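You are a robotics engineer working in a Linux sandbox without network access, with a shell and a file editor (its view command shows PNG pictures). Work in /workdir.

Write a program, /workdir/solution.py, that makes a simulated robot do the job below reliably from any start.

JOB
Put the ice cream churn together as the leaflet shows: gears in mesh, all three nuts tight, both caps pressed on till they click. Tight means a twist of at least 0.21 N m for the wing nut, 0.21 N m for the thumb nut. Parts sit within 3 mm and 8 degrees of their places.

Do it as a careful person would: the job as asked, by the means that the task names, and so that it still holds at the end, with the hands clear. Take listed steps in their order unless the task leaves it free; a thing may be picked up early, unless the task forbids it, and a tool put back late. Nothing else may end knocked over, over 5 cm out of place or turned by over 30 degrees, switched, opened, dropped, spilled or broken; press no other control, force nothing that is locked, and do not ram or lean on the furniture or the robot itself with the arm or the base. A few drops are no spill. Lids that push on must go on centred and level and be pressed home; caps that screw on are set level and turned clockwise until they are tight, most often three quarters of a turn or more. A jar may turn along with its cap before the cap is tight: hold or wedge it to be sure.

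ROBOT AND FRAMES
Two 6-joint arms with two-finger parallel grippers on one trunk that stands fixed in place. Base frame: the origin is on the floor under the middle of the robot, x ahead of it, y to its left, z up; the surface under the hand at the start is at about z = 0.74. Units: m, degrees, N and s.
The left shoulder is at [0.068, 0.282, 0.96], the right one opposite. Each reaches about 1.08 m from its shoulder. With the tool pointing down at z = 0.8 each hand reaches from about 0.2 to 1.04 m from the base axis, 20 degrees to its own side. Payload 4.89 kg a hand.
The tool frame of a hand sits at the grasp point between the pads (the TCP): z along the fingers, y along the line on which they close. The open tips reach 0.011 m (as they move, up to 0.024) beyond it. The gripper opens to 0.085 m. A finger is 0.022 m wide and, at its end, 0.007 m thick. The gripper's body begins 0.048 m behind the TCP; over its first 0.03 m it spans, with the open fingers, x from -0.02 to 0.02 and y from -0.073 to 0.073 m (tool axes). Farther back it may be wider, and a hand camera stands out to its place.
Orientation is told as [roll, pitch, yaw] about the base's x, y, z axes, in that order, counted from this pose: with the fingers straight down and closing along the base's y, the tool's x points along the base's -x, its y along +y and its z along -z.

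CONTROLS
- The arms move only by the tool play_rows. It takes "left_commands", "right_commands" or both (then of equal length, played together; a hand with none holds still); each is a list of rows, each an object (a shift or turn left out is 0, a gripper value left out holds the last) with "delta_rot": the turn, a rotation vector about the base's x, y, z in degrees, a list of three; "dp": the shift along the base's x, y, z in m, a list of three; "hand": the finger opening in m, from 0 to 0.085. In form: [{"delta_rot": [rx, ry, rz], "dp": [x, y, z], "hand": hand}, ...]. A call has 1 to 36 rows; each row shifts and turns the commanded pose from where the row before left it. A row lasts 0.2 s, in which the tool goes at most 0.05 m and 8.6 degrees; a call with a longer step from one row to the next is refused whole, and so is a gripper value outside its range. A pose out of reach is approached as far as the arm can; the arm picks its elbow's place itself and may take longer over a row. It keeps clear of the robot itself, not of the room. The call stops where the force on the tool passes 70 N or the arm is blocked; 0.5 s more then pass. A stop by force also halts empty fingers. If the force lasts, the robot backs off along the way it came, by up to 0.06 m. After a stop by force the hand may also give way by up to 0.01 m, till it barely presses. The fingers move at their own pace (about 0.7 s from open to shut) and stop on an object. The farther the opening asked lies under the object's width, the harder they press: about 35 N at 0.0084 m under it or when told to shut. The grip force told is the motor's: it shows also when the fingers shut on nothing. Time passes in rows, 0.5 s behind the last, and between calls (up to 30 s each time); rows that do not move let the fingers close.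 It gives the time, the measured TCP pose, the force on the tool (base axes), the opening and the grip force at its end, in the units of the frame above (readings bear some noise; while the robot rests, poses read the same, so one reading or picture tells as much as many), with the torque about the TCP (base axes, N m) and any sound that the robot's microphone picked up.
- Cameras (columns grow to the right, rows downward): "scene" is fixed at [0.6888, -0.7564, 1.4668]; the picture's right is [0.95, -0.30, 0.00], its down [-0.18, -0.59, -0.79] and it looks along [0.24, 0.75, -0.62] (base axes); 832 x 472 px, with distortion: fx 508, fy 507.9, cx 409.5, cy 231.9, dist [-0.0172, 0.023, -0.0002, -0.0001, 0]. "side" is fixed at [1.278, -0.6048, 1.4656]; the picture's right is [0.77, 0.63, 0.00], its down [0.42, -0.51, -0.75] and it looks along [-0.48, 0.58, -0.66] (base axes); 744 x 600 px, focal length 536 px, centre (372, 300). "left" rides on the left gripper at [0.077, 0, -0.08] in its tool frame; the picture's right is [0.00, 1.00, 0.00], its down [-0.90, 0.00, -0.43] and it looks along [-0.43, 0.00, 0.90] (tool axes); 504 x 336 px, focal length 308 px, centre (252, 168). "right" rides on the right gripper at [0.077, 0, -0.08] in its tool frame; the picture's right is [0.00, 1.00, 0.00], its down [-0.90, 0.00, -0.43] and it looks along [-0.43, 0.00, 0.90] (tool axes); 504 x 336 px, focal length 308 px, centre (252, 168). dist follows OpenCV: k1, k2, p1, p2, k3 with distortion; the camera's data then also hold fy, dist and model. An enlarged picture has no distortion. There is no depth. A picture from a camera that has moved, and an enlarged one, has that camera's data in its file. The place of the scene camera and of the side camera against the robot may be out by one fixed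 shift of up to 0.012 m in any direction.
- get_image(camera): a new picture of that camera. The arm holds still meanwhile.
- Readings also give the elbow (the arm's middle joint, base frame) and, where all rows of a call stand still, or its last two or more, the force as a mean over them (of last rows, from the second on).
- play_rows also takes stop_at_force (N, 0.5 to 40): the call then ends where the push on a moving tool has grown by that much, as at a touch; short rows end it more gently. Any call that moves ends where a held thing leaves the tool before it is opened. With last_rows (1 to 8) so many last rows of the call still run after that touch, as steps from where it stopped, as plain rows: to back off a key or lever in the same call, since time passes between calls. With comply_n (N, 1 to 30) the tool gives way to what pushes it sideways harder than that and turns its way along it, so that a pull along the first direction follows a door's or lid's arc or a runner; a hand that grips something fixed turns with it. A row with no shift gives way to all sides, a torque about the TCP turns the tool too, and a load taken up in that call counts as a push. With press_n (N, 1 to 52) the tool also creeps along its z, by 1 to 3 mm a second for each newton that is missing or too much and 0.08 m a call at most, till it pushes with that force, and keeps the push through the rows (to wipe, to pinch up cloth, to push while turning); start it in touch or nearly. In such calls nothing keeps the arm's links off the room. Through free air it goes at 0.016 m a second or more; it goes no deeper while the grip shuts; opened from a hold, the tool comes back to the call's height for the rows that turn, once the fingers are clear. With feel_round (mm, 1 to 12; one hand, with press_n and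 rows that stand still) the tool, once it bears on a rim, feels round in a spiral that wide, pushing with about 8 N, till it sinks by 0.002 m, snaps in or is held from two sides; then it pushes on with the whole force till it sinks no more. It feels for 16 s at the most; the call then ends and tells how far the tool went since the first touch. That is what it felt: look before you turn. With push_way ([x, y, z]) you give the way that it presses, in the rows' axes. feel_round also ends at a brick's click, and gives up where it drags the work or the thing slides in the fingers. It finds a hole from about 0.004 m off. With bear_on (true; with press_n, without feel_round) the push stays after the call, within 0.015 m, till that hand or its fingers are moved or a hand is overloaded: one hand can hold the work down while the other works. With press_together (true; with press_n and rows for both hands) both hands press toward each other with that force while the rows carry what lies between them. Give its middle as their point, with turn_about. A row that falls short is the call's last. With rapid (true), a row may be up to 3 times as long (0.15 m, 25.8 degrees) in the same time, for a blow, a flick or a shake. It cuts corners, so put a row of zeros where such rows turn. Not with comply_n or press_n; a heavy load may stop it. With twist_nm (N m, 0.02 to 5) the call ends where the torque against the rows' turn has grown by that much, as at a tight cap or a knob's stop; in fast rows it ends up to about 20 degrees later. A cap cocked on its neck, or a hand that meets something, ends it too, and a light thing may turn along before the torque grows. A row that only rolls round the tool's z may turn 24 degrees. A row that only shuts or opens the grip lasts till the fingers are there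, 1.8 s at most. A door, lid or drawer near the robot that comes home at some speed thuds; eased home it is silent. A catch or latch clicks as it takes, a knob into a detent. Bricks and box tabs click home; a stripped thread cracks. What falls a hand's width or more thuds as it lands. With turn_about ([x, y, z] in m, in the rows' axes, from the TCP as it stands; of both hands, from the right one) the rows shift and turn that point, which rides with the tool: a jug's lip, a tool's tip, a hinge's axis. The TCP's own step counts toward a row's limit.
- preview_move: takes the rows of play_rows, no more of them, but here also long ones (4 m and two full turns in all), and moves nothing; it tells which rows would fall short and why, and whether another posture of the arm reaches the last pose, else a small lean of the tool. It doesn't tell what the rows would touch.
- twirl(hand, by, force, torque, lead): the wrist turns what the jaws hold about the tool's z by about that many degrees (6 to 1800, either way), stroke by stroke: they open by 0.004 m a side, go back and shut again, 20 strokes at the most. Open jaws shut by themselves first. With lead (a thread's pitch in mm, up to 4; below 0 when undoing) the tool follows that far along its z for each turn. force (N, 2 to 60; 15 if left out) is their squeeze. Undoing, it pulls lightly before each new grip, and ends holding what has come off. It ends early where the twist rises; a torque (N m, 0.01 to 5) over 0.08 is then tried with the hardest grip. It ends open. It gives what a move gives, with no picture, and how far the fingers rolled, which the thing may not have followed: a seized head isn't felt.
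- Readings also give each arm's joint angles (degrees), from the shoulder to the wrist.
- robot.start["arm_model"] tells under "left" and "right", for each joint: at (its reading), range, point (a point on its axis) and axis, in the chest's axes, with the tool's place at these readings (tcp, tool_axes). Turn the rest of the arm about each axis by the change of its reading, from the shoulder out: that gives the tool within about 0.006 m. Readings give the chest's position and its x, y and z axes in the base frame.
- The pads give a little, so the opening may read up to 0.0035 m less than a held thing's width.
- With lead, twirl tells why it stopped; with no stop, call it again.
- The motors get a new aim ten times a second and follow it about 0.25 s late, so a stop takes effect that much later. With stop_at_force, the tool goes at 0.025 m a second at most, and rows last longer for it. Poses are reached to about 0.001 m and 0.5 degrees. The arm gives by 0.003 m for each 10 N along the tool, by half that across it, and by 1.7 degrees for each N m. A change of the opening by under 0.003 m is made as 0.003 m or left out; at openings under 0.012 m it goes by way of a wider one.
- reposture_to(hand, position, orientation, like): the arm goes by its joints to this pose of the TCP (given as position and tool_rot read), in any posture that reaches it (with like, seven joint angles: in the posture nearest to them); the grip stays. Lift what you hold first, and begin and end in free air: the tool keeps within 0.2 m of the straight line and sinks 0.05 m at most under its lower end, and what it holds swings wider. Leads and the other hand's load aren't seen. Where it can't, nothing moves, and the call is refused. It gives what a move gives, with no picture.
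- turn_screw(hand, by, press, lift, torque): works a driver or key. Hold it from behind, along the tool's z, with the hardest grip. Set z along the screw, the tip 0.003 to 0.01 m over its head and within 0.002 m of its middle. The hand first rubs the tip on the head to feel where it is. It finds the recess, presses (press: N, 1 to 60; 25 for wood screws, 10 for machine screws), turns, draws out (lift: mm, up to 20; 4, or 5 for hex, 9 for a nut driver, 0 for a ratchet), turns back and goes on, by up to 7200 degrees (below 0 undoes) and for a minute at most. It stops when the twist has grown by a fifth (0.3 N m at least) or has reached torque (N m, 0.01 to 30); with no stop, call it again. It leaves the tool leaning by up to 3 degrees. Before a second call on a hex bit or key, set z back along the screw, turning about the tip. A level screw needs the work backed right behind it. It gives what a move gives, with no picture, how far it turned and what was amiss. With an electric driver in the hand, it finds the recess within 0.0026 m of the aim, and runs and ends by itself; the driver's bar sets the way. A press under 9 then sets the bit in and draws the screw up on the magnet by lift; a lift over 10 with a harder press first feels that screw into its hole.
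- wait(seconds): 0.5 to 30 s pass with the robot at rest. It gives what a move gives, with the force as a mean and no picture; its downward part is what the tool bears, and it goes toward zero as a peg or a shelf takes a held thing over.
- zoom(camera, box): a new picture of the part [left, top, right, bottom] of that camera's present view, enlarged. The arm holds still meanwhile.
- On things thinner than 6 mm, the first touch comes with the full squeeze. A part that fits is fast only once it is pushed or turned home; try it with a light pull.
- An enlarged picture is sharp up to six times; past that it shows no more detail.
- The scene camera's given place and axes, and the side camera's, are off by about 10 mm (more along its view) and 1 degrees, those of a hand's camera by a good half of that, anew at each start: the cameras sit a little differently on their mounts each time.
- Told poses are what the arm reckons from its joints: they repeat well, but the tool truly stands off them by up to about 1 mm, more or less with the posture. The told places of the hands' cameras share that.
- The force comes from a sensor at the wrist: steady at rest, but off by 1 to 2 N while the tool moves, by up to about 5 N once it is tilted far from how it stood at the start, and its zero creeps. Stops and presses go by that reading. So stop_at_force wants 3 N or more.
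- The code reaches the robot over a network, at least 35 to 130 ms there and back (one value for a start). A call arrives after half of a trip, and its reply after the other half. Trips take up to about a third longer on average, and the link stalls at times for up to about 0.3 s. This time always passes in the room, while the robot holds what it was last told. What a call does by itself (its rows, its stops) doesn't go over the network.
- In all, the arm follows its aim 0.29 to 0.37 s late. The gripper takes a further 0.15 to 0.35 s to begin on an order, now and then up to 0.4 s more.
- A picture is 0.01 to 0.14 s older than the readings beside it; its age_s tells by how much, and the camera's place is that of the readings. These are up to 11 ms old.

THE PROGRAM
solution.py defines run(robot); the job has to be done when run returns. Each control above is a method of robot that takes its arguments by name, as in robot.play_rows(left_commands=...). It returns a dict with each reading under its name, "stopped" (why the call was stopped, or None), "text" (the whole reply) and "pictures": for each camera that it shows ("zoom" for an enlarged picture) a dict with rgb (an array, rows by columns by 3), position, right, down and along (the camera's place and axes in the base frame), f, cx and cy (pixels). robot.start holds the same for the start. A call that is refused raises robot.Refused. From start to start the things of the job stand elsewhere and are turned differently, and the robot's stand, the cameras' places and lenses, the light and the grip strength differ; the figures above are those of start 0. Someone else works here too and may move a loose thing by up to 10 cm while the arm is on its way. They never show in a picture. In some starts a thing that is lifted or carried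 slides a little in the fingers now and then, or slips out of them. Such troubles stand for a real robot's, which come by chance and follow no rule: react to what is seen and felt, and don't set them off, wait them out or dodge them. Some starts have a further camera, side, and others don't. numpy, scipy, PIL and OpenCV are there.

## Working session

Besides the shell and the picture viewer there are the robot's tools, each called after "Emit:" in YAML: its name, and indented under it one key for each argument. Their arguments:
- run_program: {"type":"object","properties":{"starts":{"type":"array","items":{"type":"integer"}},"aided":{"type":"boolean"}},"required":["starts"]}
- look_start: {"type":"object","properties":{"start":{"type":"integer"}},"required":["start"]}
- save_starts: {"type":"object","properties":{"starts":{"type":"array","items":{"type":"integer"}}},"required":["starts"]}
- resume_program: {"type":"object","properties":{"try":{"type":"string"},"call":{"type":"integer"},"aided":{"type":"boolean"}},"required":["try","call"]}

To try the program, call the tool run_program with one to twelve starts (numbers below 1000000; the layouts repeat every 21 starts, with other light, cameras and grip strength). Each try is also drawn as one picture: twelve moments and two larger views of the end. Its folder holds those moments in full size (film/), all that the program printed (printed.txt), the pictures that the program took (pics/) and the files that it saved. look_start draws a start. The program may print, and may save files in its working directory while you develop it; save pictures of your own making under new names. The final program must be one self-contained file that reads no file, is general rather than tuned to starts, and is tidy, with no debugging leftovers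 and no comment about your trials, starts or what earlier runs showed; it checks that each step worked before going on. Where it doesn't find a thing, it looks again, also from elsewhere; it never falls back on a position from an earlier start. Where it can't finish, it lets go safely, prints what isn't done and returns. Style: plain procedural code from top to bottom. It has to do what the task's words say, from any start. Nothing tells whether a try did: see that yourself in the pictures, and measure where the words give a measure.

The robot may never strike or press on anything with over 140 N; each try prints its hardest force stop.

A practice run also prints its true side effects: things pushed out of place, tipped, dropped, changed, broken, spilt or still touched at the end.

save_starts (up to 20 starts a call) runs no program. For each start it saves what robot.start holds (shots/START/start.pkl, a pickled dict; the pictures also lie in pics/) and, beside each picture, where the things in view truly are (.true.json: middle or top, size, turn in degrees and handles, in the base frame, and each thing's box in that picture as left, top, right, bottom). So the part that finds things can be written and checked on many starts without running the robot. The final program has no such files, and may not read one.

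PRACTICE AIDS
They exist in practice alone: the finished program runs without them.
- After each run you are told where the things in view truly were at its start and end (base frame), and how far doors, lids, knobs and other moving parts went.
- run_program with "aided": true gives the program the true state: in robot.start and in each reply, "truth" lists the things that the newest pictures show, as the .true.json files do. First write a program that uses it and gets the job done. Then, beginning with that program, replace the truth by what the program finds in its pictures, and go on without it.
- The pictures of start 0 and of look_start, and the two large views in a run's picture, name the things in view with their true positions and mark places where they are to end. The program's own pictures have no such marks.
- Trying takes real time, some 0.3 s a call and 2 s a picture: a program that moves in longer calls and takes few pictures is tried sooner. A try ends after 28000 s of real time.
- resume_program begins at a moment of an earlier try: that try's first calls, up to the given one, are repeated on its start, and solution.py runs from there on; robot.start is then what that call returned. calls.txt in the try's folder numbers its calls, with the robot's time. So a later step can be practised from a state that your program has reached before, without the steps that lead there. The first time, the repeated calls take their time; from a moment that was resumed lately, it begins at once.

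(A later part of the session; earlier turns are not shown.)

```bash
cd /workdir && cat src/10_geometry.py src/20_shapes.py
```

```text
"""Puts the ice cream churn together as its leaflet shows.

The parts are found by fitting their outlines to pictures from the hand cameras, which are first calibrated on the gear
frame. The tub is drawn within reach of both hands; then each part is fetched, lowered onto its seat by feel, made fast
and looked at. After any trouble the bench is surveyed anew and the step is tried again.
"""

import cv2
import numpy as np
from scipy.optimize import least_squares
from scipy.spatial.transform import Rotation

MM = 0.001
UP = np.array([0.0, 0.0, 1.0])


# ---------------------------------------------------------------- poses (4 x 4 matrices, base frame)

def frame(position=(0, 0, 0), turn=(0, 0, 0)):
    """A pose from a position and a rotation vector in degrees."""
    pose = np.eye(4)
    pose[:3, :3] = Rotation.from_rotvec(np.array(turn, float), degrees=True).as_matrix()
    pose[:3, 3] = position
    return pose


def upright(x, y, z, yaw=0.0):
    return frame((x, y, z), (0, 0, yaw))


def inverse(pose):
    return np.linalg.inv(pose)


def apply(pose, points):
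    return np.asarray(points, float) @ pose[:3, :3].T + pose[:3, 3]


def shifted(pose, shift):
    return frame(shift) @ pose


def turned(pose, turn, about=None):
    """The pose turned by a rotation vector in base axes, about a point (its own origin if left out)."""
    about = pose[:3, 3] if about is None else np.asarray(about, float)
    return frame(about) @ frame(turn=turn) @ frame(-about) @ pose


def turn_between(first, second):
    return Rotation.from_matrix(second[:3, :3] @ first[:3, :3].T).as_rotvec(degrees=True)


def yaw_of(pose):
    return np.degrees(np.arctan2(pose[1, 0], pose[0, 0]))


def lean_of(pose):
    return np.degrees(np.arccos(np.clip(pose[2, 2], -1, 1)))


def toppled(pose):
    return lean_of(pose) > 45


def wrap(angle, period=360.0):
    return (angle + period / 2) % period - period / 2


def heading(angle):
    return np.array([np.cos(np.radians(angle)), np.sin(np.radians(angle)), 0.0])


def bearing(vector):
    return np.degrees(np.arctan2(vector[1], vector[0]))


def gap(first, second):
    """The level distance between two points."""
    return float(np.hypot(first[0] - second[0], first[1] - second[1]))


# ---------------------------------------------------------------- shapes (given in mm, z up from the foot)
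# A shape is a list of items: edges that show in a picture, round walls that show as
# silhouettes, and solids that hide what lies behind them.

def ring(radius, z, x=0.0, y=0.0, count=48):
    angle = (np.arange(count) + 0.5) * 2 * np.pi / count
    cos, sin, zero = np.cos(angle), np.sin(angle), np.zeros(count)
    points = np.stack([x + radius * cos, y + radius * sin, z + zero], 1)
    return [("edge", points * MM, np.stack([-sin, cos, zero], 1))]


def line(start, end, count=8):
    start, end = np.array(start, float), np.array(end, float)
    share = (np.arange(count)[:, None] + 1.0) / (count + 1)
    along = (end - start) / np.linalg.norm(end - start)
    return [("edge", (start + share * (end - start)) * MM, np.tile(along, (count, 1)))]


def rectangle(length, width, z, x=0.0, y=0.0, counts=(8, 8)):
    corners = [(x + a * length / 2, y + b * width / 2, z) for a, b in ((1, 1), (-1, 1), (-1, -1), (1, -1))]
    return [item for i in range(4) for item in line(corners[i], corners[(i + 1) % 4], counts[i % 2])]


def polygon(radius, z, sides, count):
    corners = [radius * heading(360.0 * i / sides) + z * UP for i in range(sides + 1)]
    return [item for i in range(sides) for item in line(corners[i], corners[i + 1], count)]


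def wall(radius, low, high, x=0.0, y=0.0, count=8, top_radius=None):
    radii = np.linspace(radius, top_radius or radius, count + 2)[1:-1]
    heights = np.linspace(low, high, count + 2)[1:-1]
    return [("wall", np.array([x, y]) * MM, radii * MM, heights * MM)]


def round_solid(radius, low, high, x=0.0, y=0.0, bore=0.0):
    return [("round", np.array([x, y, radius, bore, low, high]) * MM)]


def box_solid(length, width, low, high, x=0.0, y=0.0):
    return [("box", np.array([x - length / 2, y - width / 2, low]) * MM,
             np.array([x + length / 2, y + width / 2, high]) * MM)]


def cylinder(radius, low, high, x=0.0, y=0.0, count=48):
    return (ring(radius, high, x, y, count) + wall(radius, low, high, x, y, count // 6)
            + round_solid(radius, low, high, x, y))


def pin(radius, low, high, chamfer, x=0.0):
    return (wall(radius, low, high - chamfer, x, count=10) + ring(radius, high - chamfer, x, count=20)
            + ring(radius - chamfer, high, x, count=24)
            + round_solid(radius, low, high - chamfer, x) + round_solid(radius - chamfer, low, high, x))


def block(length, width, low, high, x=0.0, y=0.0, counts=(8, 8)):
    return rectangle(length, width, high, x, y, counts) + box_solid(length, width, low, high, x, y)


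def box_edges(length, width, low, high, x=0.0, counts=(8, 8, 3)):
    """The lower and the upright edges of a box."""
    corners = [(x + a * length / 2, b * width / 2) for a in (1, -1) for b in (1, -1)]
    return (rectangle(length, width, low, x, 0, counts)
            + [item for corner in corners for item in line((*corner, low), (*corner, high), counts[2])])


def teeth(count, root, tip, z, root_width, tip_width):
    """The flanks and gaps of a gear's top face; one tooth points along x."""
    items = []
    for i in range(count):
        place = frame(turn=(0, 0, 360.0 * i / count))
        for side in (1, -1):
            items += line(*apply(place, [(root, side * root_width / 2, z), (tip, side * tip_width / 2, z)]), 3)
    return items


def patch(colour, points, leans=(0, 45)):
    """Points that show in a colour while the part leans within that range."""
    return [("patch", np.array(points, float) * MM, colour, leans)]


def patches(shape, pose):
    return [item[1:3] for item in shape if item[0] == "patch" and item[3][0] <= lean_of(pose) <= item[3][1]]


def dots(radius, z, x=0.0, y=0.0, count=8):
    return ring(radius, z, x, y, count)[0][1] / MM


def hidden(shape, points, eye):
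    """Which points (shape's frame) the shape's solids hide from the eye."""
    ray = eye - points
    ray[np.abs(ray) < 1e-9] = 1e-9
    result = np.zeros(len(points), bool)
    slack = 0.3 * MM
    for item in shape:
        if item[0] == "box":
            a, b = (item[1] + slack - points) / ray, (item[2] - slack - points) / ray
            result |= np.maximum(np.minimum(a, b).max(1), 0) < np.minimum(np.maximum(a, b).min(1), 1)
        elif item[0] == "round":
            x, y, radius, bore, low, high = item[1]
            a, b = (low + slack - points[:, 2]) / ray[:, 2], (high - slack - points[:, 2]) / ray[:, 2]
            first, last = np.maximum(np.minimum(a, b), 0), np.minimum(np.maximum(a, b), 1)
            offset, level = points[:, :2] - (x, y), ray[:, :2]
            nearest = np.clip(-(offset * level).sum(1) / (level ** 2).sum(1), first, last)
            reach = [np.linalg.norm(offset + share[:, None] * level, axis=1) for share in (nearest, first, last)]
            outside_bore = np.maximum(reach[1], reach[2]) > bore + slack if bore else True
            result |= (first < last) & (reach[0] < radius - slack) & outside_bore
    return result


def outline(shape, eye):
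    """Points and tangents of the shape's edges and silhouettes, for an eye in the shape's frame."""
    points, tangents = [], []
    for item in shape:
        if item[0] == "edge":
            points.append(item[1])
            tangents.append(item[2])
        elif item[0] == "wall":
            _, centre, radii, heights = item
            to_eye = eye[:2] - centre
            slope = (radii[-1] - radii[0]) / (heights[-1] - heights[0])
            at_eye = radii[0] + slope * (eye[2] - heights[0])
            spread = np.arccos(np.clip(at_eye / np.linalg.norm(to_eye), -1, 1))
            for angle in np.arctan2(to_eye[1], to_eye[0]) + np.array([spread, -spread]):
                out = np.array([np.cos(angle), np.sin(angle)])
                points.append(np.column_stack([centre + radii[:, None] * out, heights]))
                tangents.append(np.tile([*(slope * out), 1.0], (len(radii), 1)))
    return np.vstack(points), np.vstack(tangents)


def corners_of(box, margin=0.0):
    return np.stack(np.meshgrid(*zip(box[1] - margin, box[2] + margin)), -1).reshape(-1, 3)


def extent_of(shape, pose):
    """How far the shape reaches, on the level, from its own origin."""
    return np.linalg.norm(outline(shape, np.ones(3))[0] @ pose[:2, :3].T, axis=1).max()


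def depth_outside(shape, points):
    """How far the points (shape's frame) lie outside the shape's solids; below zero inside."""
    result = np.full(len(points), np.inf)
    for item in shape:
        if item[0] == "box":
            beyond = np.maximum(item[1] - points, points - item[2])
        elif item[0] == "round":
            x, y, radius, bore, low, high = item[1]
            out = np.hypot(points[:, 0] - x, points[:, 1] - y)
            beyond = np.column_stack([np.maximum(out - radius, bore - out if bore else -1.0),
                                      np.maximum(low - points[:, 2], points[:, 2] - high)])
        else:
            continue
        result = np.minimum(result, np.linalg.norm(np.maximum(beyond, 0), axis=1) + np.minimum(beyond.max(1), 0))
    return result


def skin(shape, spacing):
    """Points spread over the shape's solids."""
    def spread(low, high):
        return np.linspace(low, high, int(np.ceil((high - low) / spacing)) + 1)

    points = []
    for item in shape:
        if item[0] == "box":
            grid = np.stack(np.meshgrid(*map(spread, item[1], item[2])), -1).reshape(-1, 3)
            points.append(grid[((grid == item[1]) | (grid == item[2])).any(1)])
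        elif item[0] == "round":
            x, y, radius, bore, low, high = item[1]
            for r in spread(bore, radius):
                angles = np.linspace(0, 2 * np.pi, int(2 * np.pi * r / spacing) + 4, endpoint=False)
                for z in spread(low, high) if r in (radius, bore) else (high,):
                    points.append(np.column_stack([x + r * np.cos(angles), y + r * np.sin(angles), z + 0 * angles]))
    return np.vstack(points)


# ---------------------------------------------------------------- the parts of the churn

def tub_shape():
    shape = (polygon(96.2, 135, 18, 4) + polygon(86, 135, 18, 4) + round_solid(94, 110, 135, bore=85)
             + round_solid(89, 55, 110, bore=81) + round_solid(83, 0, 55, bore=76) + round_solid(80, 0, 12)
             + patch("wood", dots(91, 135, count=18)) + patch("wood", dots(80, 100, count=9)))
    for side in (1, -1):
        x = 110.0 * side
        shape += (block(29.3, 31.9, 144, 150, x - 0.7 * side) + box_solid(6, 32, 95, 144, 95.5 * side)
                  + pin(3.04, 150, 172.8, 1, x) + patch("green", dots(10, 150, x, count=6)))
    return shape


def can_shape():
    return (ring(44.8, 118, count=96) + ring(48, 118) + ring(48, 0) + wall(48, 0, 118, count=12)
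            + round_solid(48, 0, 118, bore=45) + round_solid(48, 0, 4)
            + ring(12.5, 15, count=24) + ring(8.3, 15, count=24)
            + patch("dark", dots(45, 105, count=12)) + patch("pale", dots(46.5, 118, count=12)))


def dasher_shape():
    shape = (wall(5, 18.5, 67) + wall(5, 79.5, 143, count=16) + ring(5, 143, count=16) + round_solid(5, 0, 143)
             + block(6.72, 6.72, 143, 160.6, counts=(4, 4)) + pin(3.24, 160.6, 171.3, 1)
             + patch("steel", [(0, 0, z) for z in (100, 120, 140, 160)]))
    shape += [item for x in (3.36, -3.36) for y in (3.36, -3.36) for item in line((x, y, 143), (x, y, 160.6), 8)]
    for low, high in ((9, 18.5), (67.5, 79.5)):
        shape += block(83.8, 15.9, low, high, counts=(16, 5)) + rectangle(83.8, 15.9, low, counts=(8, 3))
        shape += patch("steel", [(x, 0, high) for x in (-20, -12, 12, 20)])
        for x in (32, -32):
            shape += rectangle(14.6, 6.6, high, x, counts=(5, 3))
    return shape


def slat_shape():
    return (block(13.7, 5.7, 0, 90, counts=(8, 5)) + box_edges(13.7, 5.7, 0, 90, counts=(8, 5, 12))
            + patch("wood", [(0, 0, z) for z in (30, 50, 70, 90)]))


def stand_shape():
    return (block(110, 120, 0, 24, counts=(16, 16)) + rectangle(110, 120, 0)
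            + patch("wood", [(x, y, 24) for x in (-48, 0, 48) for y in (-53, -10, 53)])
            + [item for x in (25, -25) for item in rectangle(16, 8, 24, x, -30, (4, 3))])


def lid_shape():
    return (ring(51, 9.5, count=72) + round_solid(51, 6, 9.5) + round_solid(44, 0, 6) + cylinder(13.8, 9.5, 23.7)
            + ring(5.7, 23.7, count=32) + patch("dark", dots(2.5, 23.7, count=4))
            + patch("pale", dots(40, 9.5)) + patch("pale", dots(10, 23.7, count=4)))


def frame_shape():
    return (block(252, 40, 0, 10, counts=(40, 10)) + ring(5.5, 10, count=24)
            + ring(3.5, 10, 110, count=16) + ring(3.5, 10, -110, count=16) + pin(5.08, 10, 42.3, 1.05, 50)
            + patch("green", [(x, y, 10) for x in range(-120, 121, 30) for y in (-14, 14)]))


def wing_nut_shape():
    shape = (cylinder(7.95, 0, 9.65, count=32) + ring(7.95, 0, count=24) + ring(3.35, 9.65, count=24)
             + patch("dark", dots(1.2, 9.4, count=3)) + patch("steel", [(0, 6, 9.4), (0, -6, 9.4)]))
    for side in (1, -1):
        shape += (block(4.9, 3.7, 6.3, 18.65, 13.25 * side, counts=(4, 3)) + box_solid(4, 3.7, 4, 13, 9 * side)
                  + patch("steel", [(13 * side, 0, 17), (10 * side, 0, 12)]))
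        for y in (1.85, -1.85):
            shape += (line((6.2 * side, y, 9.65), (10.8 * side, y, 18.65), 4)
                      + line((8 * side, y, 2.2), (15.7 * side, y, 6.3), 4)
                      + line((15.7 * side, y, 6.3), (15.7 * side, y, 18.65), 4))
    return shape


def small_gear_shape():
    return (teeth(16, 17.5, 22.4, 8.3, 4.5, 1.45) + round_solid(21.5, 0, 8.3) + cylinder(13.7, 8.3, 36.3)
            + block(16.7, 16.7, 36.3, 44.6) + pin(3.08, 44.6, 57.1, 1)
            + patch("red", dots(17, 8.3)) + patch("red", dots(11, 36.3)))


def large_gear_shape():
    return (teeth(24, 27.5, 32.5, 8.6, 4.6, 1.55) + round_solid(32, 0, 8.6) + block(22, 22, 8.6, 18.4)
            + rectangle(7.4, 7.4, 18.4, counts=(6, 6)) + patch("cream", dots(22, 8.6)) + patch("dark", dots(1, 18.4, count=2)))


def crank_shape():
    return (block(29.7, 29.7, 0, 10) + rectangle(29.7, 29.7, 0, counts=(5, 5)) + rectangle(17.7, 17.7, 10)
            + block(61, 15.9, 0, 9, 45.3, counts=(16, 5)) + pin(4.03, 9, 56.1, 1.2, 66)
            + patch("green", [(12, 12, 10), (12, -12, 10), (-12, 12, 10), (-12, -12, 10), (-12, 0, 10)])
            + patch("green", [(x, 0, 9) for x in (22, 34, 46, 56, 73)]))


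def cap_shape(colour):
    return (cylinder(8.9, 0, 11.8) + ring(8.9, 0) + ring(7, 13.9) + round_solid(7, 11.8, 13.9)
            + patch(colour, dots(5, 13.9)))


def thumb_nut_shape():
    return (ring(13.7, 0, count=72) + round_solid(13.7, 0, 2) + ring(13.1, 14.8, count=29) + round_solid(13, 2, 14.8)
            + ring(3.65, 14.8, count=32) + patch("black", dots(9.5, 15)))


def grip_shape():
    return (cylinder(11.85, 0, 36) + ring(11.85, 0) + ring(5.7, 36, count=24) + ring(4.5, 35, count=16)
            + patch("brown", dots(9, 36)) + patch("brown", [(0, 0, 8), (0, 0, 16)]) + patch("dark", dots(1.5, 35, count=2)))


def tip_reach(opening):
    """How far the finger tips stand beyond the TCP."""
    return 0.024 - 0.057 + np.sqrt(0.057 ** 2 - (opening / 2 - 0.0063) ** 2)


def gripper_shape(opening):
    """Fingers, linkage, body and camera, in the tool's frame."""
    half, tip = opening / MM / 2, tip_reach(opening) / MM
    shape = (box_solid(40, 80, -100, -48) + round_solid(40, -280, -95) + box_solid(36, 30, -120, -84, 80)
             + box_solid(26, 38, -126, -84, -45))
    for side in (1, -1):
        shape += (box_solid(22, 7, tip - 37.5, tip, 0, side * (half + 3.5))
                  + box_solid(15, 13, tip - 43, tip - 7, 0, side * (half + 6.5))
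                  + box_solid(36, 33, tip - 62, tip - 43, 0, side * (half + 16.5))
                  + box_solid(28, 30, tip - 108, tip - 62, 0, side * (49 + 0.3 * half)))
    return shape


# kind: its shape and the angle after which it looks the same (0: round)
KINDS = {
    "tub": (tub_shape(), 180), "can": (can_shape(), 0), "stand": (stand_shape(), 360),
    "dasher": (dasher_shape(), 180), "slat": (slat_shape(), 180), "lid": (lid_shape(), 0),
    "frame": (frame_shape(), 360), "wing nut": (wing_nut_shape(), 180), "large gear": (large_gear_shape(), 90),
    "small gear": (small_gear_shape(), 90), "crank": (crank_shape(), 360), "shaft cap": (cap_shape("gold"), 0),
    "thumb nut": (thumb_nut_shape(), 0), "grip": (grip_shape(), 0), "grip cap": (cap_shape("red"), 0),
    "gripper": (gripper_shape(0.008), 360),
}

FALLEN, ON_SIDE, OVERTURNED = (45, 180), (45, 150), (150, 180)


def fallen_cap(colour):
    return (ring(3.4, 0, count=24) + patch(colour, dots(4, 6, count=6), ON_SIDE)
            + patch(colour, dots(6.5, 0), OVERTURNED) + patch("dark", dots(1, 0, count=2), OVERTURNED))


# kind: the turns that lay it into the poses in which it can come to rest, and the edges and colours that show only then
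RESTS = {
    "dasher": ([(90, 0, 0), (0, 90, 0)],
               box_edges(83.8, 15.9, 9, 18.5)[4:] + box_edges(83.8, 15.9, 67.5, 79.5)[4:] + ring(5, 0, count=16)
               + patch("busy", [(0, 0, z) for z in range(10, 171, 20)], FALLEN)
               + patch("busy", [(x, 0, z) for x in (40, -40) for z in (14, 73)], FALLEN)),
    "slat": ([(90, 0, 0), (0, 90, 0)], patch("wood", [(0, 0, z) for z in range(5, 90, 10)], FALLEN)),
    "frame": ([(90, 0, 0), (-90, 0, 0)], box_edges(252, 40, 0, 10, counts=(40, 10, 3))
              + patch("green", [(x, y, 5) for x in range(-120, 121, 30) for y in (-12, 12)], FALLEN)),
    "wing nut": ([(123, 0, 0), (88, 16, 16), (88, -16, -16), (180, 0, 0)],
                 ring(4.5, 0, count=20) + patch("busy", [(0, 0, 5), (13, 0, 14), (-13, 0, 14)], FALLEN)
                 + patch("steel", [(5, 0, 5), (-5, 0, 5), (13, 0, 14), (-13, 0, 14)], FALLEN)),
    "large gear": ([(180, 0, 0)], teeth(24, 27.5, 32.5, 0, 4.6, 1.55) + rectangle(7.4, 7.4, 0, counts=(6, 6))
                   + patch("cream", dots(22, 3), FALLEN)),
    "small gear": ([(104, 0, 0)], teeth(16, 17.5, 22.4, 0, 4.5, 1.45) + ring(5.5, 0, count=20)
                   + patch("red", np.vstack([dots(15, 4, count=4), dots(8, 18, count=4), dots(8, 32, count=4)]), FALLEN)),
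    "crank": ([(96, 0, 0), (-96, 0, 0), (0, 150, 0)], box_edges(61, 15.9, 0, 9, 45.3, (16, 5, 3))
              + box_edges(29.7, 29.7, 0, 10)[4:] + rectangle(17.7, 17.7, 0)
              + patch("green", [(0, 12, 5), (0, -12, 5), (-12, 0, 5)] + [(x, 0, 4.5) for x in (14, 30, 46, 60, 72)], FALLEN)),
    "shaft cap": ([(90, 0, 0), (180, 0, 0)], fallen_cap("gold")),
    "grip cap": ([(90, 0, 0), (180, 0, 0)], fallen_cap("red")),
    "thumb nut": ([(92, 0, 0), (180, 0, 0)], ring(4.5, -0.5, count=32) + ring(14.3, -0.5, count=72) + round_solid(14.3, -0.5, 2)
                  + patch("black", dots(8, 10), ON_SIDE) + patch("gold", dots(9, 0), OVERTURNED)),
    "grip": ([(90, 0, 0), (180, 0, 0)], ring(4.5, 0, count=24)
             + patch("brown", [(0, 0, z) for z in (8, 14, 22, 28)], ON_SIDE) + patch("brown", dots(8.5, 0), OVERTURNED)),
}
```

```bash
cd /workdir && cat src/30_fit.py src/35_detect.py; cat dbg.py | head -80
```

```text
# ---------------------------------------------------------------- fitting shapes to pictures

CAMERA_SWAY = 0.00025


def project(view, points, camera=None):
    local = apply(inverse(view["camera"] if camera is None else camera), points)
    return view["centre"] + view["f"] * local[..., :2] / np.maximum(local[..., 2:], 1e-3)


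def inside(view, pixels):
    margin = view.get("margin", 3)
    width, height = view["size"]
    return ((pixels[..., 0] >= margin) & (pixels[..., 0] < width - 1 - margin)
            & (pixels[..., 1] >= margin) & (pixels[..., 1] < height - 1 - margin))


def sample(image, pixels):
    pixels = pixels.astype(np.float32)
    return cv2.remap(image, pixels[..., 0], pixels[..., 1], cv2.INTER_LINEAR, borderMode=cv2.BORDER_REPLICATE)


def lens_of(taken):
    return {"f": taken["f"], "centre": np.array([taken["cx"], taken["cy"]]) - 0.5, "size": taken["rgb"].shape[1::-1]}


def finger_mask(view, tool, opening):
    """The pixels that the camera's own gripper covers."""
    mask = np.zeros(view["size"][::-1], np.uint8)
    for item in gripper_shape(opening)[4:]:
        corners = corners_of(item, 0.7 * MM)
        corners[:, 2] = np.maximum(corners[:, 2], -0.085)
        pixels = np.clip(project(view, apply(tool, corners)), -2e4, 2e4).astype(np.int32)
        cv2.fillConvexPoly(mask, cv2.convexHull(pixels), 1)
    return mask > 0


def make_view(taken, tool, opening, correction):
    """A picture ready for fitting. The camera's place comes from the tool's reading, its axes from the picture."""
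    told = tool @ MOUNT
    told[:3, :3] = Rotation.from_matrix(np.column_stack([taken[k] for k in ("right", "down", "along")])).as_matrix()
    image = cv2.GaussianBlur(np.log(taken["rgb"].astype(np.float32) + 40.0), (0, 0), 0.8)
    view = dict(lens_of(taken), told=told, camera=told @ correction, rgb=taken["rgb"], image=image, screens=[])
    view["fingers"] = finger_mask(view, tool, opening)
    return view


def visible_edges(view, shape, pose, camera=None):
    """The shape's outline points that the view shows: points (shape's frame), pixels, normals, mask."""
    camera = view["camera"] if camera is None else camera
    eye = apply(inverse(pose), camera[:3, 3])
    points, tangents = outline(shape, eye)
    pixels = project(view, apply(pose, points), camera)
    along = project(view, apply(pose, points + tangents * 1e-4), camera) - pixels
    normals = along[:, ::-1] * (1, -1) / (np.linalg.norm(along, axis=1, keepdims=True) + 1e-12)
    shown = inside(view, pixels) & ~hidden(shape, points, eye)
    if "margin" not in view:
        shown[shown] = ~view["fingers"][tuple(pixels[shown, ::-1].astype(int).T)]
    for other, place in view["screens"]:
        into = inverse(place)
        shown &= ~hidden(other, apply(into @ pose, points), apply(into, camera[:3, 3]))
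    return points, pixels, normals, shown


def nearest_edges(view, pixels, normals, spread):
    """For each point the offset (pixels, along its normal) and strength of the best edge close by."""
    steps = np.arange(-np.ceil(2.5 * spread) - 1, np.ceil(2.5 * spread) + 1.25, 0.5)
    across = pixels[:, None] + steps[None, :, None] * normals[:, None]
    tangents = normals[:, None, ::-1] * (1, -1)
    profile = sum(sample(view["image"], across + k * tangents) for k in (-1.5, 0, 1.5)) / 3
    slope = np.linalg.norm(profile[:, 2:] - profile[:, :-2], axis=2)
    before, here, after = slope[:, :-2], slope[:, 1:-1], slope[:, 2:]
    merit = np.sqrt(here) * np.exp(-0.5 * (steps[2:-2] / spread) ** 2) * (here >= before) * (here > after)
    best = (np.arange(len(pixels)), merit.argmax(1))
    bend = np.minimum(before[best] - 2 * here[best] + after[best], -1e-6)
    offset = steps[2:-2][best[1]] + 0.5 * np.clip(0.5 * (before[best] - after[best]) / bend, -1, 1)
    return offset, here[best] * (merit[best] > 0)


def adjust(layout, loose, spreads=(4, 3, 2, 1.5, 1.2, 1.2)):
    """Find the values for which layout(values), a list of (view, shape, pose, camera), matches the pictures.

    loose gives how far from zero each value may be expected to lie. Returns the values and
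    the share of the outline that found an edge."""
    loose = np.array(loose, float)
    values, support = np.zeros(len(loose)), 0.0
    for spread in spreads:
        aims = []
        for view, shape, pose, camera in layout(values):
            points, pixels, normals, shown = visible_edges(view, shape, pose, camera)
            offset, strength = nearest_edges(view, pixels, normals, spread)
            aims.append((points[shown], normals[shown], (pixels + offset[:, None] * normals)[shown], strength[shown]))
        strength = np.concatenate([aim[3] for aim in aims])
        if len(strength) < 12:
            return values, 0.0

        def misfit(trial):
            return np.concatenate([((project(view, apply(pose, points), camera) - pixels) * normals).sum(1)
                                   for (view, _, pose, camera), (points, normals, pixels, _) in zip(layout(trial), aims)])

        error = misfit(values)
        slopes = np.column_stack([(misfit(values + step * 1e-3) - error) * 1e3 for step in np.diag(loose)])
        trust, step = strength ** 2 / (strength ** 2 + 0.03 ** 2), np.zeros(len(loose))
        for _ in range(5):
            weight = trust / (1 + ((error + slopes @ step) / (0.5 * spread)) ** 2) / 4
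            step = -np.linalg.solve((slopes.T * weight) @ slopes + np.eye(len(loose)),
                                    (slopes.T * weight) @ error + values / loose)
        values = values + step * loose
        support = float(np.mean(trust * (np.abs(error + slopes @ step) < 1.2)))
    return values, support


def edge_maps(view, reach):
    """How clearly (0 to 255) an edge with each of eight normals passes within reach (pixels) of each pixel."""
    maps = view.setdefault("maps", {})
    if reach not in maps:
        across, down = (cv2.Sobel(view["image"], cv2.CV_32F, *order, scale=0.125) for order in ((1, 0), (0, 1)))
        angles = np.arange(8, dtype=np.float32) * np.float32(np.pi / 8)
        slopes = [np.linalg.norm(across * np.cos(a) + down * np.sin(a), axis=2) for a in angles]
        layers = []
        for i in range(8):
            pure = np.maximum(slopes[i] - 1.5 * slopes[(i + 4) % 8], 0)
            clear = pure ** 2 / (pure ** 2 + 0.03 ** 2)
            if reach > 1:
                clear = cv2.dilate(clear, np.ones((2 * (reach // 2) + 1,) * 2, np.uint8))
            layers.append(cv2.GaussianBlur(clear, (0, 0), 0.5 * reach))
        maps[reach] = np.rint(255 * np.stack(layers)).astype(np.uint8)
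    return maps[reach]


def shifted_pixels(view, points, shifts):
    """The whole pixels of the points under each shift, and which of them are in the picture and free of the fingers."""
    into = inverse(view["camera"])
    local = apply(into, points).astype(np.float32)[None] + (shifts @ into[:3, :3].T).astype(np.float32)[:, None]
    pixels = np.rint(view["centre"] + view["f"] * local[..., :2] / np.maximum(local[..., 2:], 1e-3)).astype(np.int32)
    within = inside(view, pixels)
    pixels *= within[..., None]
    return pixels, within & ~view["fingers"][pixels[..., 1], pixels[..., 0]]


def scan(view, shape, pose, shifts, reach):
    """For each shift of the pose, the sum of edge evidence along the outline and the number of points in view."""
    total, count = np.zeros(len(shifts)), np.zeros(len(shifts))
    tiles = np.unique(np.rint(shifts[:, :2] / 0.08) @ (1, 1000), return_inverse=True)[1]
    for tile in range(tiles.max() + 1):
        cells = tiles == tile
        middle = shifts[cells].mean(0)
        trial = shifted(pose, middle)
        if len(shifts) > cells.sum() and not inside(dict(view, margin=-120), project(view, trial[:3, 3])):
            continue
        points, _, normals, shown = visible_edges(dict(view, margin=-60), shape, trial)
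        pixels, within = shifted_pixels(view, apply(trial, points[shown]), shifts[cells] - middle)
        layer = np.rint(np.arctan2(normals[shown, 1], normals[shown, 0]) * 8 / np.pi).astype(int) % 8
        total[cells] = (edge_maps(view, reach)[layer, pixels[..., 1], pixels[..., 0]] * within).sum(1) / 255
        count[cells] = within.sum(1)
    return total, count


def span(half, step):
    count = int(np.ceil(half / step - 1e-9))
    return np.arange(-count, count + 1) * step


def search(views, shape, pose, half, yaw_half=0.0, rises=(0.0,), reach=3):
    """The level shift (and yaw, and rise) of the pose at which the shape lies best on the pictures' edges."""
    pixel = min(np.linalg.norm(view["camera"][:3, 3] - pose[:3, 3]) / view["f"] for view in views)
    step = max(reach * pixel, half / 20)
    reach = int(round(step / pixel))
    extent = extent_of(shape, pose)
    shifts = np.stack(np.meshgrid(span(half, step), span(half, step), rises), -1).reshape(-1, 3)
    best = (-1.0, pose)
    for yaw in span(yaw_half, min(np.degrees(1.2 * step / extent), 6.0)):
        trial = turned(pose, (0, 0, yaw))
        total, count = np.sum([scan(view, shape, trial, shifts, reach) for view in views], 0)
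        score = total / np.maximum(count, 0.8 * count.max() + 1)
        if score.max() > best[0]:
            best = (float(score.max()), shifted(trial, shifts[score.argmax()]))
    return best[1], best[0]


def nudged(pose, values, about=None):
    """The pose moved by [x, y, z, and a rotation vector in degrees], in base axes."""
    return shifted(turned(pose, values[3:6], about), values[:3])


def refine(views, shape, pose, loose, spreads=(6, 4, 3, 2, 1.5, 1.2, 1.2)):
    """The pose settled on the pictures' edges; loose holds the six allowances of nudged().

    Each camera may stand a little off its told place."""
    free = np.eye(6)[np.array(loose) > 0]

    def layout(values):
        trial = nudged(pose, values[:len(free)] @ free)
        sways = values[len(free):].reshape(-1, 2)
        return [(view, shape, trial, view["camera"] @ frame((*sway, 0))) for view, sway in zip(views, sways)]

    values, support = adjust(layout, [*(free @ loose), *[CAMERA_SWAY] * 2 * len(views)], spreads)
    return nudged(pose, values[:len(free)] @ free), support


# ---------------------------------------------------------------- finding parts in wide pictures

# colour: ranges of hue (degrees), saturation and brightness, against the table's white
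COLOURS = {
    "wood": (22, 48, 0.18, 0.9, 0.25, 2.0), "green": (110, 195, 0.28, 1.0, 0.06, 0.65),
    "red": (-15, 9, 0.5, 1.0, 0.14, 2.0), "gold": (33, 56, 0.48, 1.0, 0.25, 1.3),
    "brown": (9, 26, 0.36, 0.9, 0.15, 0.68), "black": (-90, 270, 0.0, 0.6, 0.0, 0.3),
    "dark": (-90, 270, 0.0, 1.0, 0.0, 0.6), "cream": (28, 75, 0.04, 0.35, 0.55, 2.0),
    "pale": (-90, 270, 0.0, 0.32, 0.4, 3.0), "steel": (-90, 270, 0.0, 0.28, 0.25, 3.0),
}


def colour_map(view, colour):
    """Which pixels have the colour; "busy" stands for any colour close to a clear edge."""
    maps = view.setdefault("maps", {})
    if colour == "busy" and colour not in maps:
        maps[colour] = cv2.dilate((edge_maps(view, 1).max(0) > 153).astype(np.uint8), np.ones((9, 9), np.uint8))
    if "hsv" not in maps:
        pixels = view["rgb"][::4, ::4].reshape(-1, 3).astype(np.float32) + 1
        greyness = pixels.min(1) / pixels.max(1)
        pale = pixels[greyness >= min(0.62, np.percentile(greyness, 80))]
        white = np.median(pale[pale.sum(1) >= np.median(pale.sum(1))], 0)
        maps["hsv"] = cv2.cvtColor(cv2.GaussianBlur(view["rgb"] / white, (0, 0), 0.6), cv2.COLOR_RGB2HSV)
        maps["hsv"][..., 0] = wrap(maps["hsv"][..., 0] - 90) + 90
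    if colour not in maps:
        ranges = np.array(COLOURS[colour])
        mask = ((maps["hsv"] >= ranges[::2]) & (maps["hsv"] <= ranges[1::2])).all(2)
        maps[colour] = cv2.dilate(mask.astype(np.uint8), np.ones((2, 2), np.uint8))
    return maps[colour]


def known_mask(view, things):
    """The pixels that the things, a list of (shape, pose), cover."""
    mask = np.zeros(view["size"][::-1], np.uint8)
    for shape, pose in things:
        for item in (item for item in shape if item[0] in ("box", "round")):
            pixels = np.clip(project(view, apply(pose, skin([item], 0.012))), -2e4, 2e4).astype(np.int32)
            cv2.fillConvexPoly(mask, cv2.convexHull(pixels), 1)
    return cv2.dilate(mask, np.ones((9, 9), np.uint8))


def colour_hits(views, colour, points):
    """For each point, in how many views it has the colour and in how many it shows at all."""
    hits = np.zeros((len(points), 2), np.float32)
    for view in views:
        pixels, within = (part[0] for part in shifted_pixels(view, points, np.zeros((1, 3))))
        cells = pixels[:, 1], pixels[:, 0]
        hits[:, 0] += colour_map(view, colour)[cells] * within * (1 - 0.4 * view["known"][cells] if "known" in view else 1)
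        hits[:, 1] += within
    return hits


def colour_share(views, shape, pose, grid, plans):
    """For the pose moved to each point of a level grid, how well its patches have their colours (0 to 1)."""
    step, size, sums = grid[0, 1, 0] - grid[0, 0, 0], grid.shape[1::-1], {}
    for points, colour in patches(shape, pose):
        for x, y, z in apply(pose, points) - pose[:3, 3]:
            key = (colour, round(z / 0.002))
            if key not in plans:
                plans[key] = colour_hits(views, colour, grid.reshape(-1, 3) + z * UP).reshape(*grid.shape[:2], 2)
            moved = cv2.warpAffine(plans[key], np.array([[1, 0, -x / step], [0, 1, -y / step]]), size)
            sums[colour] = sums.get(colour, 0) + moved
    return np.prod([total[..., 0] / (total[..., 1] + 0.5) for total in sums.values()], 0).ravel() ** (1 / len(sums))


def likeness(views, shape, pose, left_out=None):
    """How well the shape's patches have their colours at the pose (0 to 1)."""
    sums = {}
    for points, colour in patches(shape, pose):
        if colour != left_out:
            sums[colour] = sums.get(colour, 0) + colour_hits(views, colour, apply(pose, points)).sum(0)
    return np.prod([hits / (count + 0.5) for hits, count in sums.values()]) ** (1 / max(1, len(sums)))


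def calm(views, shape, pose):
    """1 where the bench around the shape is mostly bare, less amid a tangle of edges such as the leaflet's drawings."""
    body = apply(pose, outline(shape, np.ones(3))[0])
    middle = np.append(body.mean(0)[:2], body[:, 2].min())
    radius = np.linalg.norm((body - middle)[:, :2], axis=1).max() + 0.015
    busy, seen = colour_hits(views, "busy", middle + dots(radius, 0, count=24)).sum(0)
    return 1 - 0.7 * max(0.0, busy / (seen + 1) - 0.35)


def candidates(views, shape, symmetry, pose, half, others, count):
    """The likeliest places of the shape, as (score, pose), best first.

    The pose is shifted by up to half (x and y) and turned about the upright; others are the
    (shape, pose) of the things whose places are taken."""
    extent = extent_of(shape, pose)
    step = max(0.003, extent / 25)
    turn = np.clip(np.degrees(1.5 * step / extent), 4, 20)
    grid = np.stack(np.meshgrid(span(half[0] + extent, step), span(half[1] + extent, step), 0.0), -1)[:, :, 0]
    shifts = grid.reshape(-1, 3)
    allowed = (np.abs(shifts[:, :2]) <= np.array(half) + step).all(1)
    for other, place in others:
        near = np.flatnonzero(np.hypot(*(shifts + pose[:3, 3] - place[:3, 3])[:, :2].T) < extent_of(other, place) + 0.02)
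        feet = shifts[near] + pose[:3, 3] + 0.003 * UP
        allowed[near] &= depth_outside(other, apply(inverse(place), feet)) > 0.002
    plans, likely = {}, []
    trials = [turned(pose, (0, 0, yaw)) for yaw in (np.arange(0, symmetry, turn) if symmetry else [0.0])]
    shares = [colour_share(views, shape, trial, grid + pose[:3, 3], plans) * allowed for trial in trials]
    least = max(0.3, 0.7 * np.max(shares) * (extent > 0.04 and symmetry > 0))
    for trial, share in zip(trials, shares):
        cells = np.argsort(-share)[:max(500, int(2e5 / len(trials) ** 1.5))]
        cells = cells[share[cells] > least]
        if len(cells):
            total, shown = 0, 0.3 * len(outline(shape, np.ones(3))[0])
            for view in views:
                reach = max(2, int(round(step * view["f"] / (view["camera"][2, 3] - pose[2, 3] + 0.03))))
                evidence, points = scan(view, shape, trial, shifts[cells], reach)
                total, shown = total + evidence, shown + points
            score = total / shown * np.sqrt(share[cells])
            likely += [(score[i], shifted(trial, shifts[cells[i]])) for i in np.argsort(-score)[:150]]
    picked = []
    for _, trial in sorted(likely, key=lambda entry: -entry[0]):
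        if len(picked) < count and all(gap(trial[:3, 3], other[:3, 3]) > max(0.015, extent / 3) for other in picked):
            picked.append(trial)
    results = []
    for trial in picked:
        showing = sorted(views, key=lambda view: -visible_edges(view, shape, trial)[3].sum())[:3]
        trial, _ = search(showing, shape, trial, 1.5 * step, 2 * turn * bool(symmetry), reach=2)
        trial, support = refine(showing, shape, trial, (0.003, 0.003, 0, 0, 0, 4 * bool(symmetry)), spreads=(2, 1.5, 1.2))
        seen = sum(visible_edges(view, shape, trial)[3].mean() for view in showing)
        results.append((support * np.sqrt(likeness(showing, shape, trial) * seen / (seen + 0.25)), trial))
    return sorted(results, key=lambda entry: -entry[0])


# ======== development helpers
import pickle, time, base64, zlib
np.set_printoptions(suppress=True,linewidth=200,precision=4)
VIEWS=[]; TRACE=False; LAST=['left']; STATE=None; T0=time.time()
import builtins
LOG=[]
def print(*a):
    if not LOG: LOG.append(open('log.txt','w'))
    builtins.print(*a,file=LOG[0],flush=True)
    if str(a[0]).startswith(('Trouble','Not done','The ')): builtins.print(*[str(x)[:110] for x in a])
class Counted:
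    def __init__(s,r,n=0): s.r=r; s.n=n; s.start=r.start; s.Refused=r.Refused; s.truth=r.start.get('truth')
    def __getattr__(s,k):
        f=getattr(s.r,k)
        def call(**a):
            s.n+=1; r=f(**a)
            if r.get('truth'): s.truth=r['truth']
            if k not in('zoom','get_image'):
                h=a.get('hand') or ('left' if 'left_commands' in a else 'right' if 'right_commands' in a else LAST[0]); LAST[0]=h
                news=[l for l in extra(r) if l!=r['stopped'] and not l.startswith('stops so far')]
                if news: print(f'  #{s.n} NEWS',k,news)
                opts={x:y for x,y in a.items() if not x.endswith('commands')}
                if r.get('stopped') or TRACE or set(opts)-{'stop_at_force','twist_nm'}: print(f'  #{s.n}',k[:5],opts,line_of(r,h))
            return r
        return call
def line_of(r,h):
    return ' '.join(map(str,[h[0],r.get('t'),r[h+'_position'],r[h+'_tool_rot'],'F',r[h+'_contact_force'],'T',r[h+'_ft_torque'],'op',r[h+'_opening'],r[h+'_gripper_force'],(r['stopped'] or '').split('hand): ')[-1][:90 if 'changed by as much' not in (r['stopped'] or '') else 9]]))
def keep(tag,hand,v,**k):
    d={a:b for a,b in v.items() if a not in ('image','maps','screens','fingers')}
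    d.update(screens=[],tag=tag,hand=hand,tools=dict(now['tool']),openings=dict(now['opening']),parts=scenery(),held=dict(now['held']),call=now['robot'].n,**k)
    with open('views.pkl','ab') as f: pickle.dump(d,f)
    return v
_make_view=make_view
def make_view(taken,tool,opening,c): return dict(_make_view(taken,tool,opening,c),tool=tool,opening=opening)
def dump():
    import resource; print('peak MB',resource.getrusage(resource.RUSAGE_SELF).ru_maxrss//1024,'cpu s',round(time.process_time()))
def extra(r):
    return [l for l in r['text'].split('\n') if not l.startswith(('t:','left_','right_','chest','left joints','right joints'))]
def brief(h,tag=''): print(tag,line_of(now['reply'],h))
def show(P,ref=None):
    if ref is not None: P=inverse(ref)@P
    l=np.cross(UP,P[:3,2]); return f'{(P[:3,3]*1e3).round(1)} yaw {yaw_of(P):.1f} lean {np.degrees(l[:2]).round(1)}'
def checkpoint(tag):
    print('CHECK',tag,'call',now['robot'].n,'t',now['reply'].get('t'),f'real {time.time()-T0:.0f}')
    st={k:v for k,v in now.items() if k not in('robot','reply')}; st['views']=[]
    pickle.dump((now['robot'].n,st),open(f'state_{tag.replace(" ","_")}.pkl','wb'))
def tr(*names):
    r=now['robot'].get_image(camera='scene')
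    for t in r.get('truth',[]):
        if t['name'] in names: print('   truth',t['name'],t['centre'],t['foot_top_z'],t['tilt'],t['yaw'])
_wake=wake
def wake(robot):
    if STATE:
        L=[pickle.loads(zlib.decompress(base64.b64decode(s))) for s in STATE]
        n,st=min(L,key=lambda e:sum(np.linalg.norm(e[1]['tool'][h][:3,3]-robot.start[h+'_position']) for h in SIDE)); st.setdefault('stowed',set()); st.setdefault('lost',set()); st.setdefault('failed',[]); now.clear(); now.update(st); now['robot']=Counted(robot,n); now['reply']=robot.start
    else: _wake(Counted(robot))
def near_hand(v): return min(SIDE,key=lambda h:gap(now['tool'][h][:3,3],v['camera'][:3,3]))
_settle=settle
def settle(views,name,half,*a,**k):
    p,s=_settle(views,name,half,*a,**k); print(f'  #{now["robot"].n} settle{len(views)} {name} {s:.2f}',show(p),'moved',((p-pose_of(name))[:3,3]*1e3).round(1),round(wrap(yaw_of(p)-yaw_of(pose_of(name))),1))
    for v in views: keep('settle '+name,near_hand(v),v,name=name,pose=p)
    return p,s
_slide=slide
def slide(hand,view,*a):
    v,s=_slide(hand,view,*a); name=now['held'][hand][0]
    print(f'  #{now["robot"].n} slide {name} {s:.2f}',(v[:3]*1e3).round(2),v[3:].round(2),'op',now['opening'][hand]); keep('slide '+name,hand,view,name=name,pose=now['tool'][hand]@slid(hand,v))
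    if not a[0].any(): truth(name,'take')
    return v,s
TN={'churn tub':'tub','cream can':'can','scraper slat':'slat','can lid':'lid','gear frame':'frame','crank arm':'crank','crank grip':'grip'}
def truth(name,tag):
    T=[t for t in now['robot'].truth or [] if TN.get(t['name'],t['name'])==kind_of(name)]
    if not T or name not in now['parts']: return
    P=pose_of(name); t=min(T,key=lambda t:gap(t['centre'],P[:3,3])); b=body_of(name,np.eye(4)); mid=apply(P,(b.min(0)+b.max(0))/2)
    print(f'   TRUTH {tag} {name} off',((np.array(t['centre'])-mid)*1e3).round(1),'tilt',t.get('tilt'),'yaw',t.get('yaw'),'est',show(P))
_regard=regard
def regard(hand):
    name,hold=now['held'][hand]
    try: _regard(hand)
```

```bash
cd /workdir && grep -rhoi "heard.\{0,90\}" runs/04[3-6]*/ --include=*.txt | sed 's/[0-9.]\+/N/g' | cut -c1-110 | sort | uniq -c | sort -rn | head; grep -rh -B1 -A1 "heard:" runs/046*/ --include=log.txt | cut -c1-200 | head -30; ls runs | tail -12
```

```text
     52 heard: snap']
      2 heardN
  #660 play_ {'stop_at_force': 4} r 1185.8 [0.7255, 0.0045, 0.9575] [-0.1, -0.1, -3.9] F [0.0, 0.4, 1.9] T [-0.07, 0.01, 0.03] op 0.0 11.0 the force
  #661 NEWS play_rows ['heard: snap']
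  #661 play_ {'press_n': 50} r 1188.6 [0.7256, 0.0047, 0.9558] [0.2, -0.8, -3.9] F [-4.7, -2.2, 49.7] T [-0.2, 0.26, 0.02] op 0.0 11.1 
--
  #907 play_ {'stop_at_force': 4} r 1607.4 [0.6545, -0.0552, 1.0203] [-0.2, 0.0, 37.3] F [0.1, 0.4, 1.9] T [-0.06, 0.04, 0.05] op 0.0 11.0 the force
  #908 NEWS play_rows ['heard: snap']
  #908 play_ {'press_n': 50} r 1610.2 [0.6523, -0.0548, 1.0171] [-0.4, -0.6, 37.2] F [-11.9, -2.9, 52.0] T [-0.08, 0.3, 0.03] op 0.0 11.8 
--
  #945 play_ {'stop_at_force': 4} r 1650.1 [0.7196, 0.0085, 0.9576] [0.3, -0.1, -1.0] F [0.5, -0.9, 1.2] T [0.13, 0.11, -0.02] op 0.0 25.0 the force
  #946 NEWS play_rows ['heard: snap']
  #946 play_ {'press_n': 50} r 1652.8 [0.7202, 0.0091, 0.956] [0.7, -0.7, -1.0] F [-3.5, -3.4, 50.5] T [0.1, 0.45, -0.03] op 0.0 25.1 
--
  #1158 play_ {'stop_at_force': 4} r 2015.3 [0.6544, -0.0552, 1.0203] [0.3, 0.0, 12.1] F [0.6, -2.0, 2.1] T [0.26, 0.07, -0.03] op 0.0 24.4 the force
  #1159 NEWS play_rows ['heard: snap']
  #1159 play_ {'press_n': 50} r 2018.0 [0.6526, -0.0549, 1.0171] [0.4, -0.4, 12.1] F [-12.4, -5.9, 50.4] T [0.15, 0.46, -0.05] op 0.0 25.0 
--
  #656 play_ {'stop_at_force': 4} r 1149.4 [0.7184, 0.0088, 0.9573] [0.2, 0.0, -0.7] F [0.3, -0.7, 1.2] T [0.02, 0.08, 0.04] op 0.0 26.4 the force
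  #657 NEWS play_rows ['heard: snap']
  #657 play_ {'press_n': 50} r 1152.1 [0.7195, 0.0097, 0.9559] [0.6, -0.9, -0.7] F [-2.3, -3.3, 51.3] T [-0.05, 0.3, 0.04] op 0.0 23.9 
--
  pecked grip cap [-0.2 -0.1 -0.2] yaw 0.2 lean [-0.   0.5] calls 8
  #865 NEWS play_rows ['heard: snap']
  #865 play_ {'stop_at_force': 4} r 1504.3 [0.6529, -0.054, 1.0193] [0.0, 0.3, 10.7] F [-0.2, -1.2, 0.2] T [0.11, 0.0, 0.04] op 0.0 27.1 the force
--
  #686 play_ {'stop_at_force': 4} r 1223.3 [0.7215, 0.0102, 0.9572] [-0.2, 0.3, -0.7] F [0.9, -0.8, 2.1] T [0.11, 0.13, 0.0] op 0.0 35.0 the force
  #687 NEWS play_rows ['heard: snap']
  #687 play_ {'press_n': 50} r 1226.0 [0.7211, 0.0103, 0.9562] [0.2, -0.4, -0.7] F [-3.5, -1.9, 48.9] T [-0.05, 0.35, 0.0] op 0.0 35.0 
--
  #881 play_ {'stop_at_force': 4} r 1576.4 [0.6537, -0.0541, 1.0203] [0.0, -0.2, 25.2] F [1.1, -0.2, 2.6] T [0.03, 0.17, -0.01] op 0.0 34.9 the force
  #882 NEWS play_rows ['heard: snap']
044_start36
044_start41
045_start30
046_start37
046_start38
046_start39
046_start40
046_start42
046_start43
046_start44
046_start45
046_start46
```

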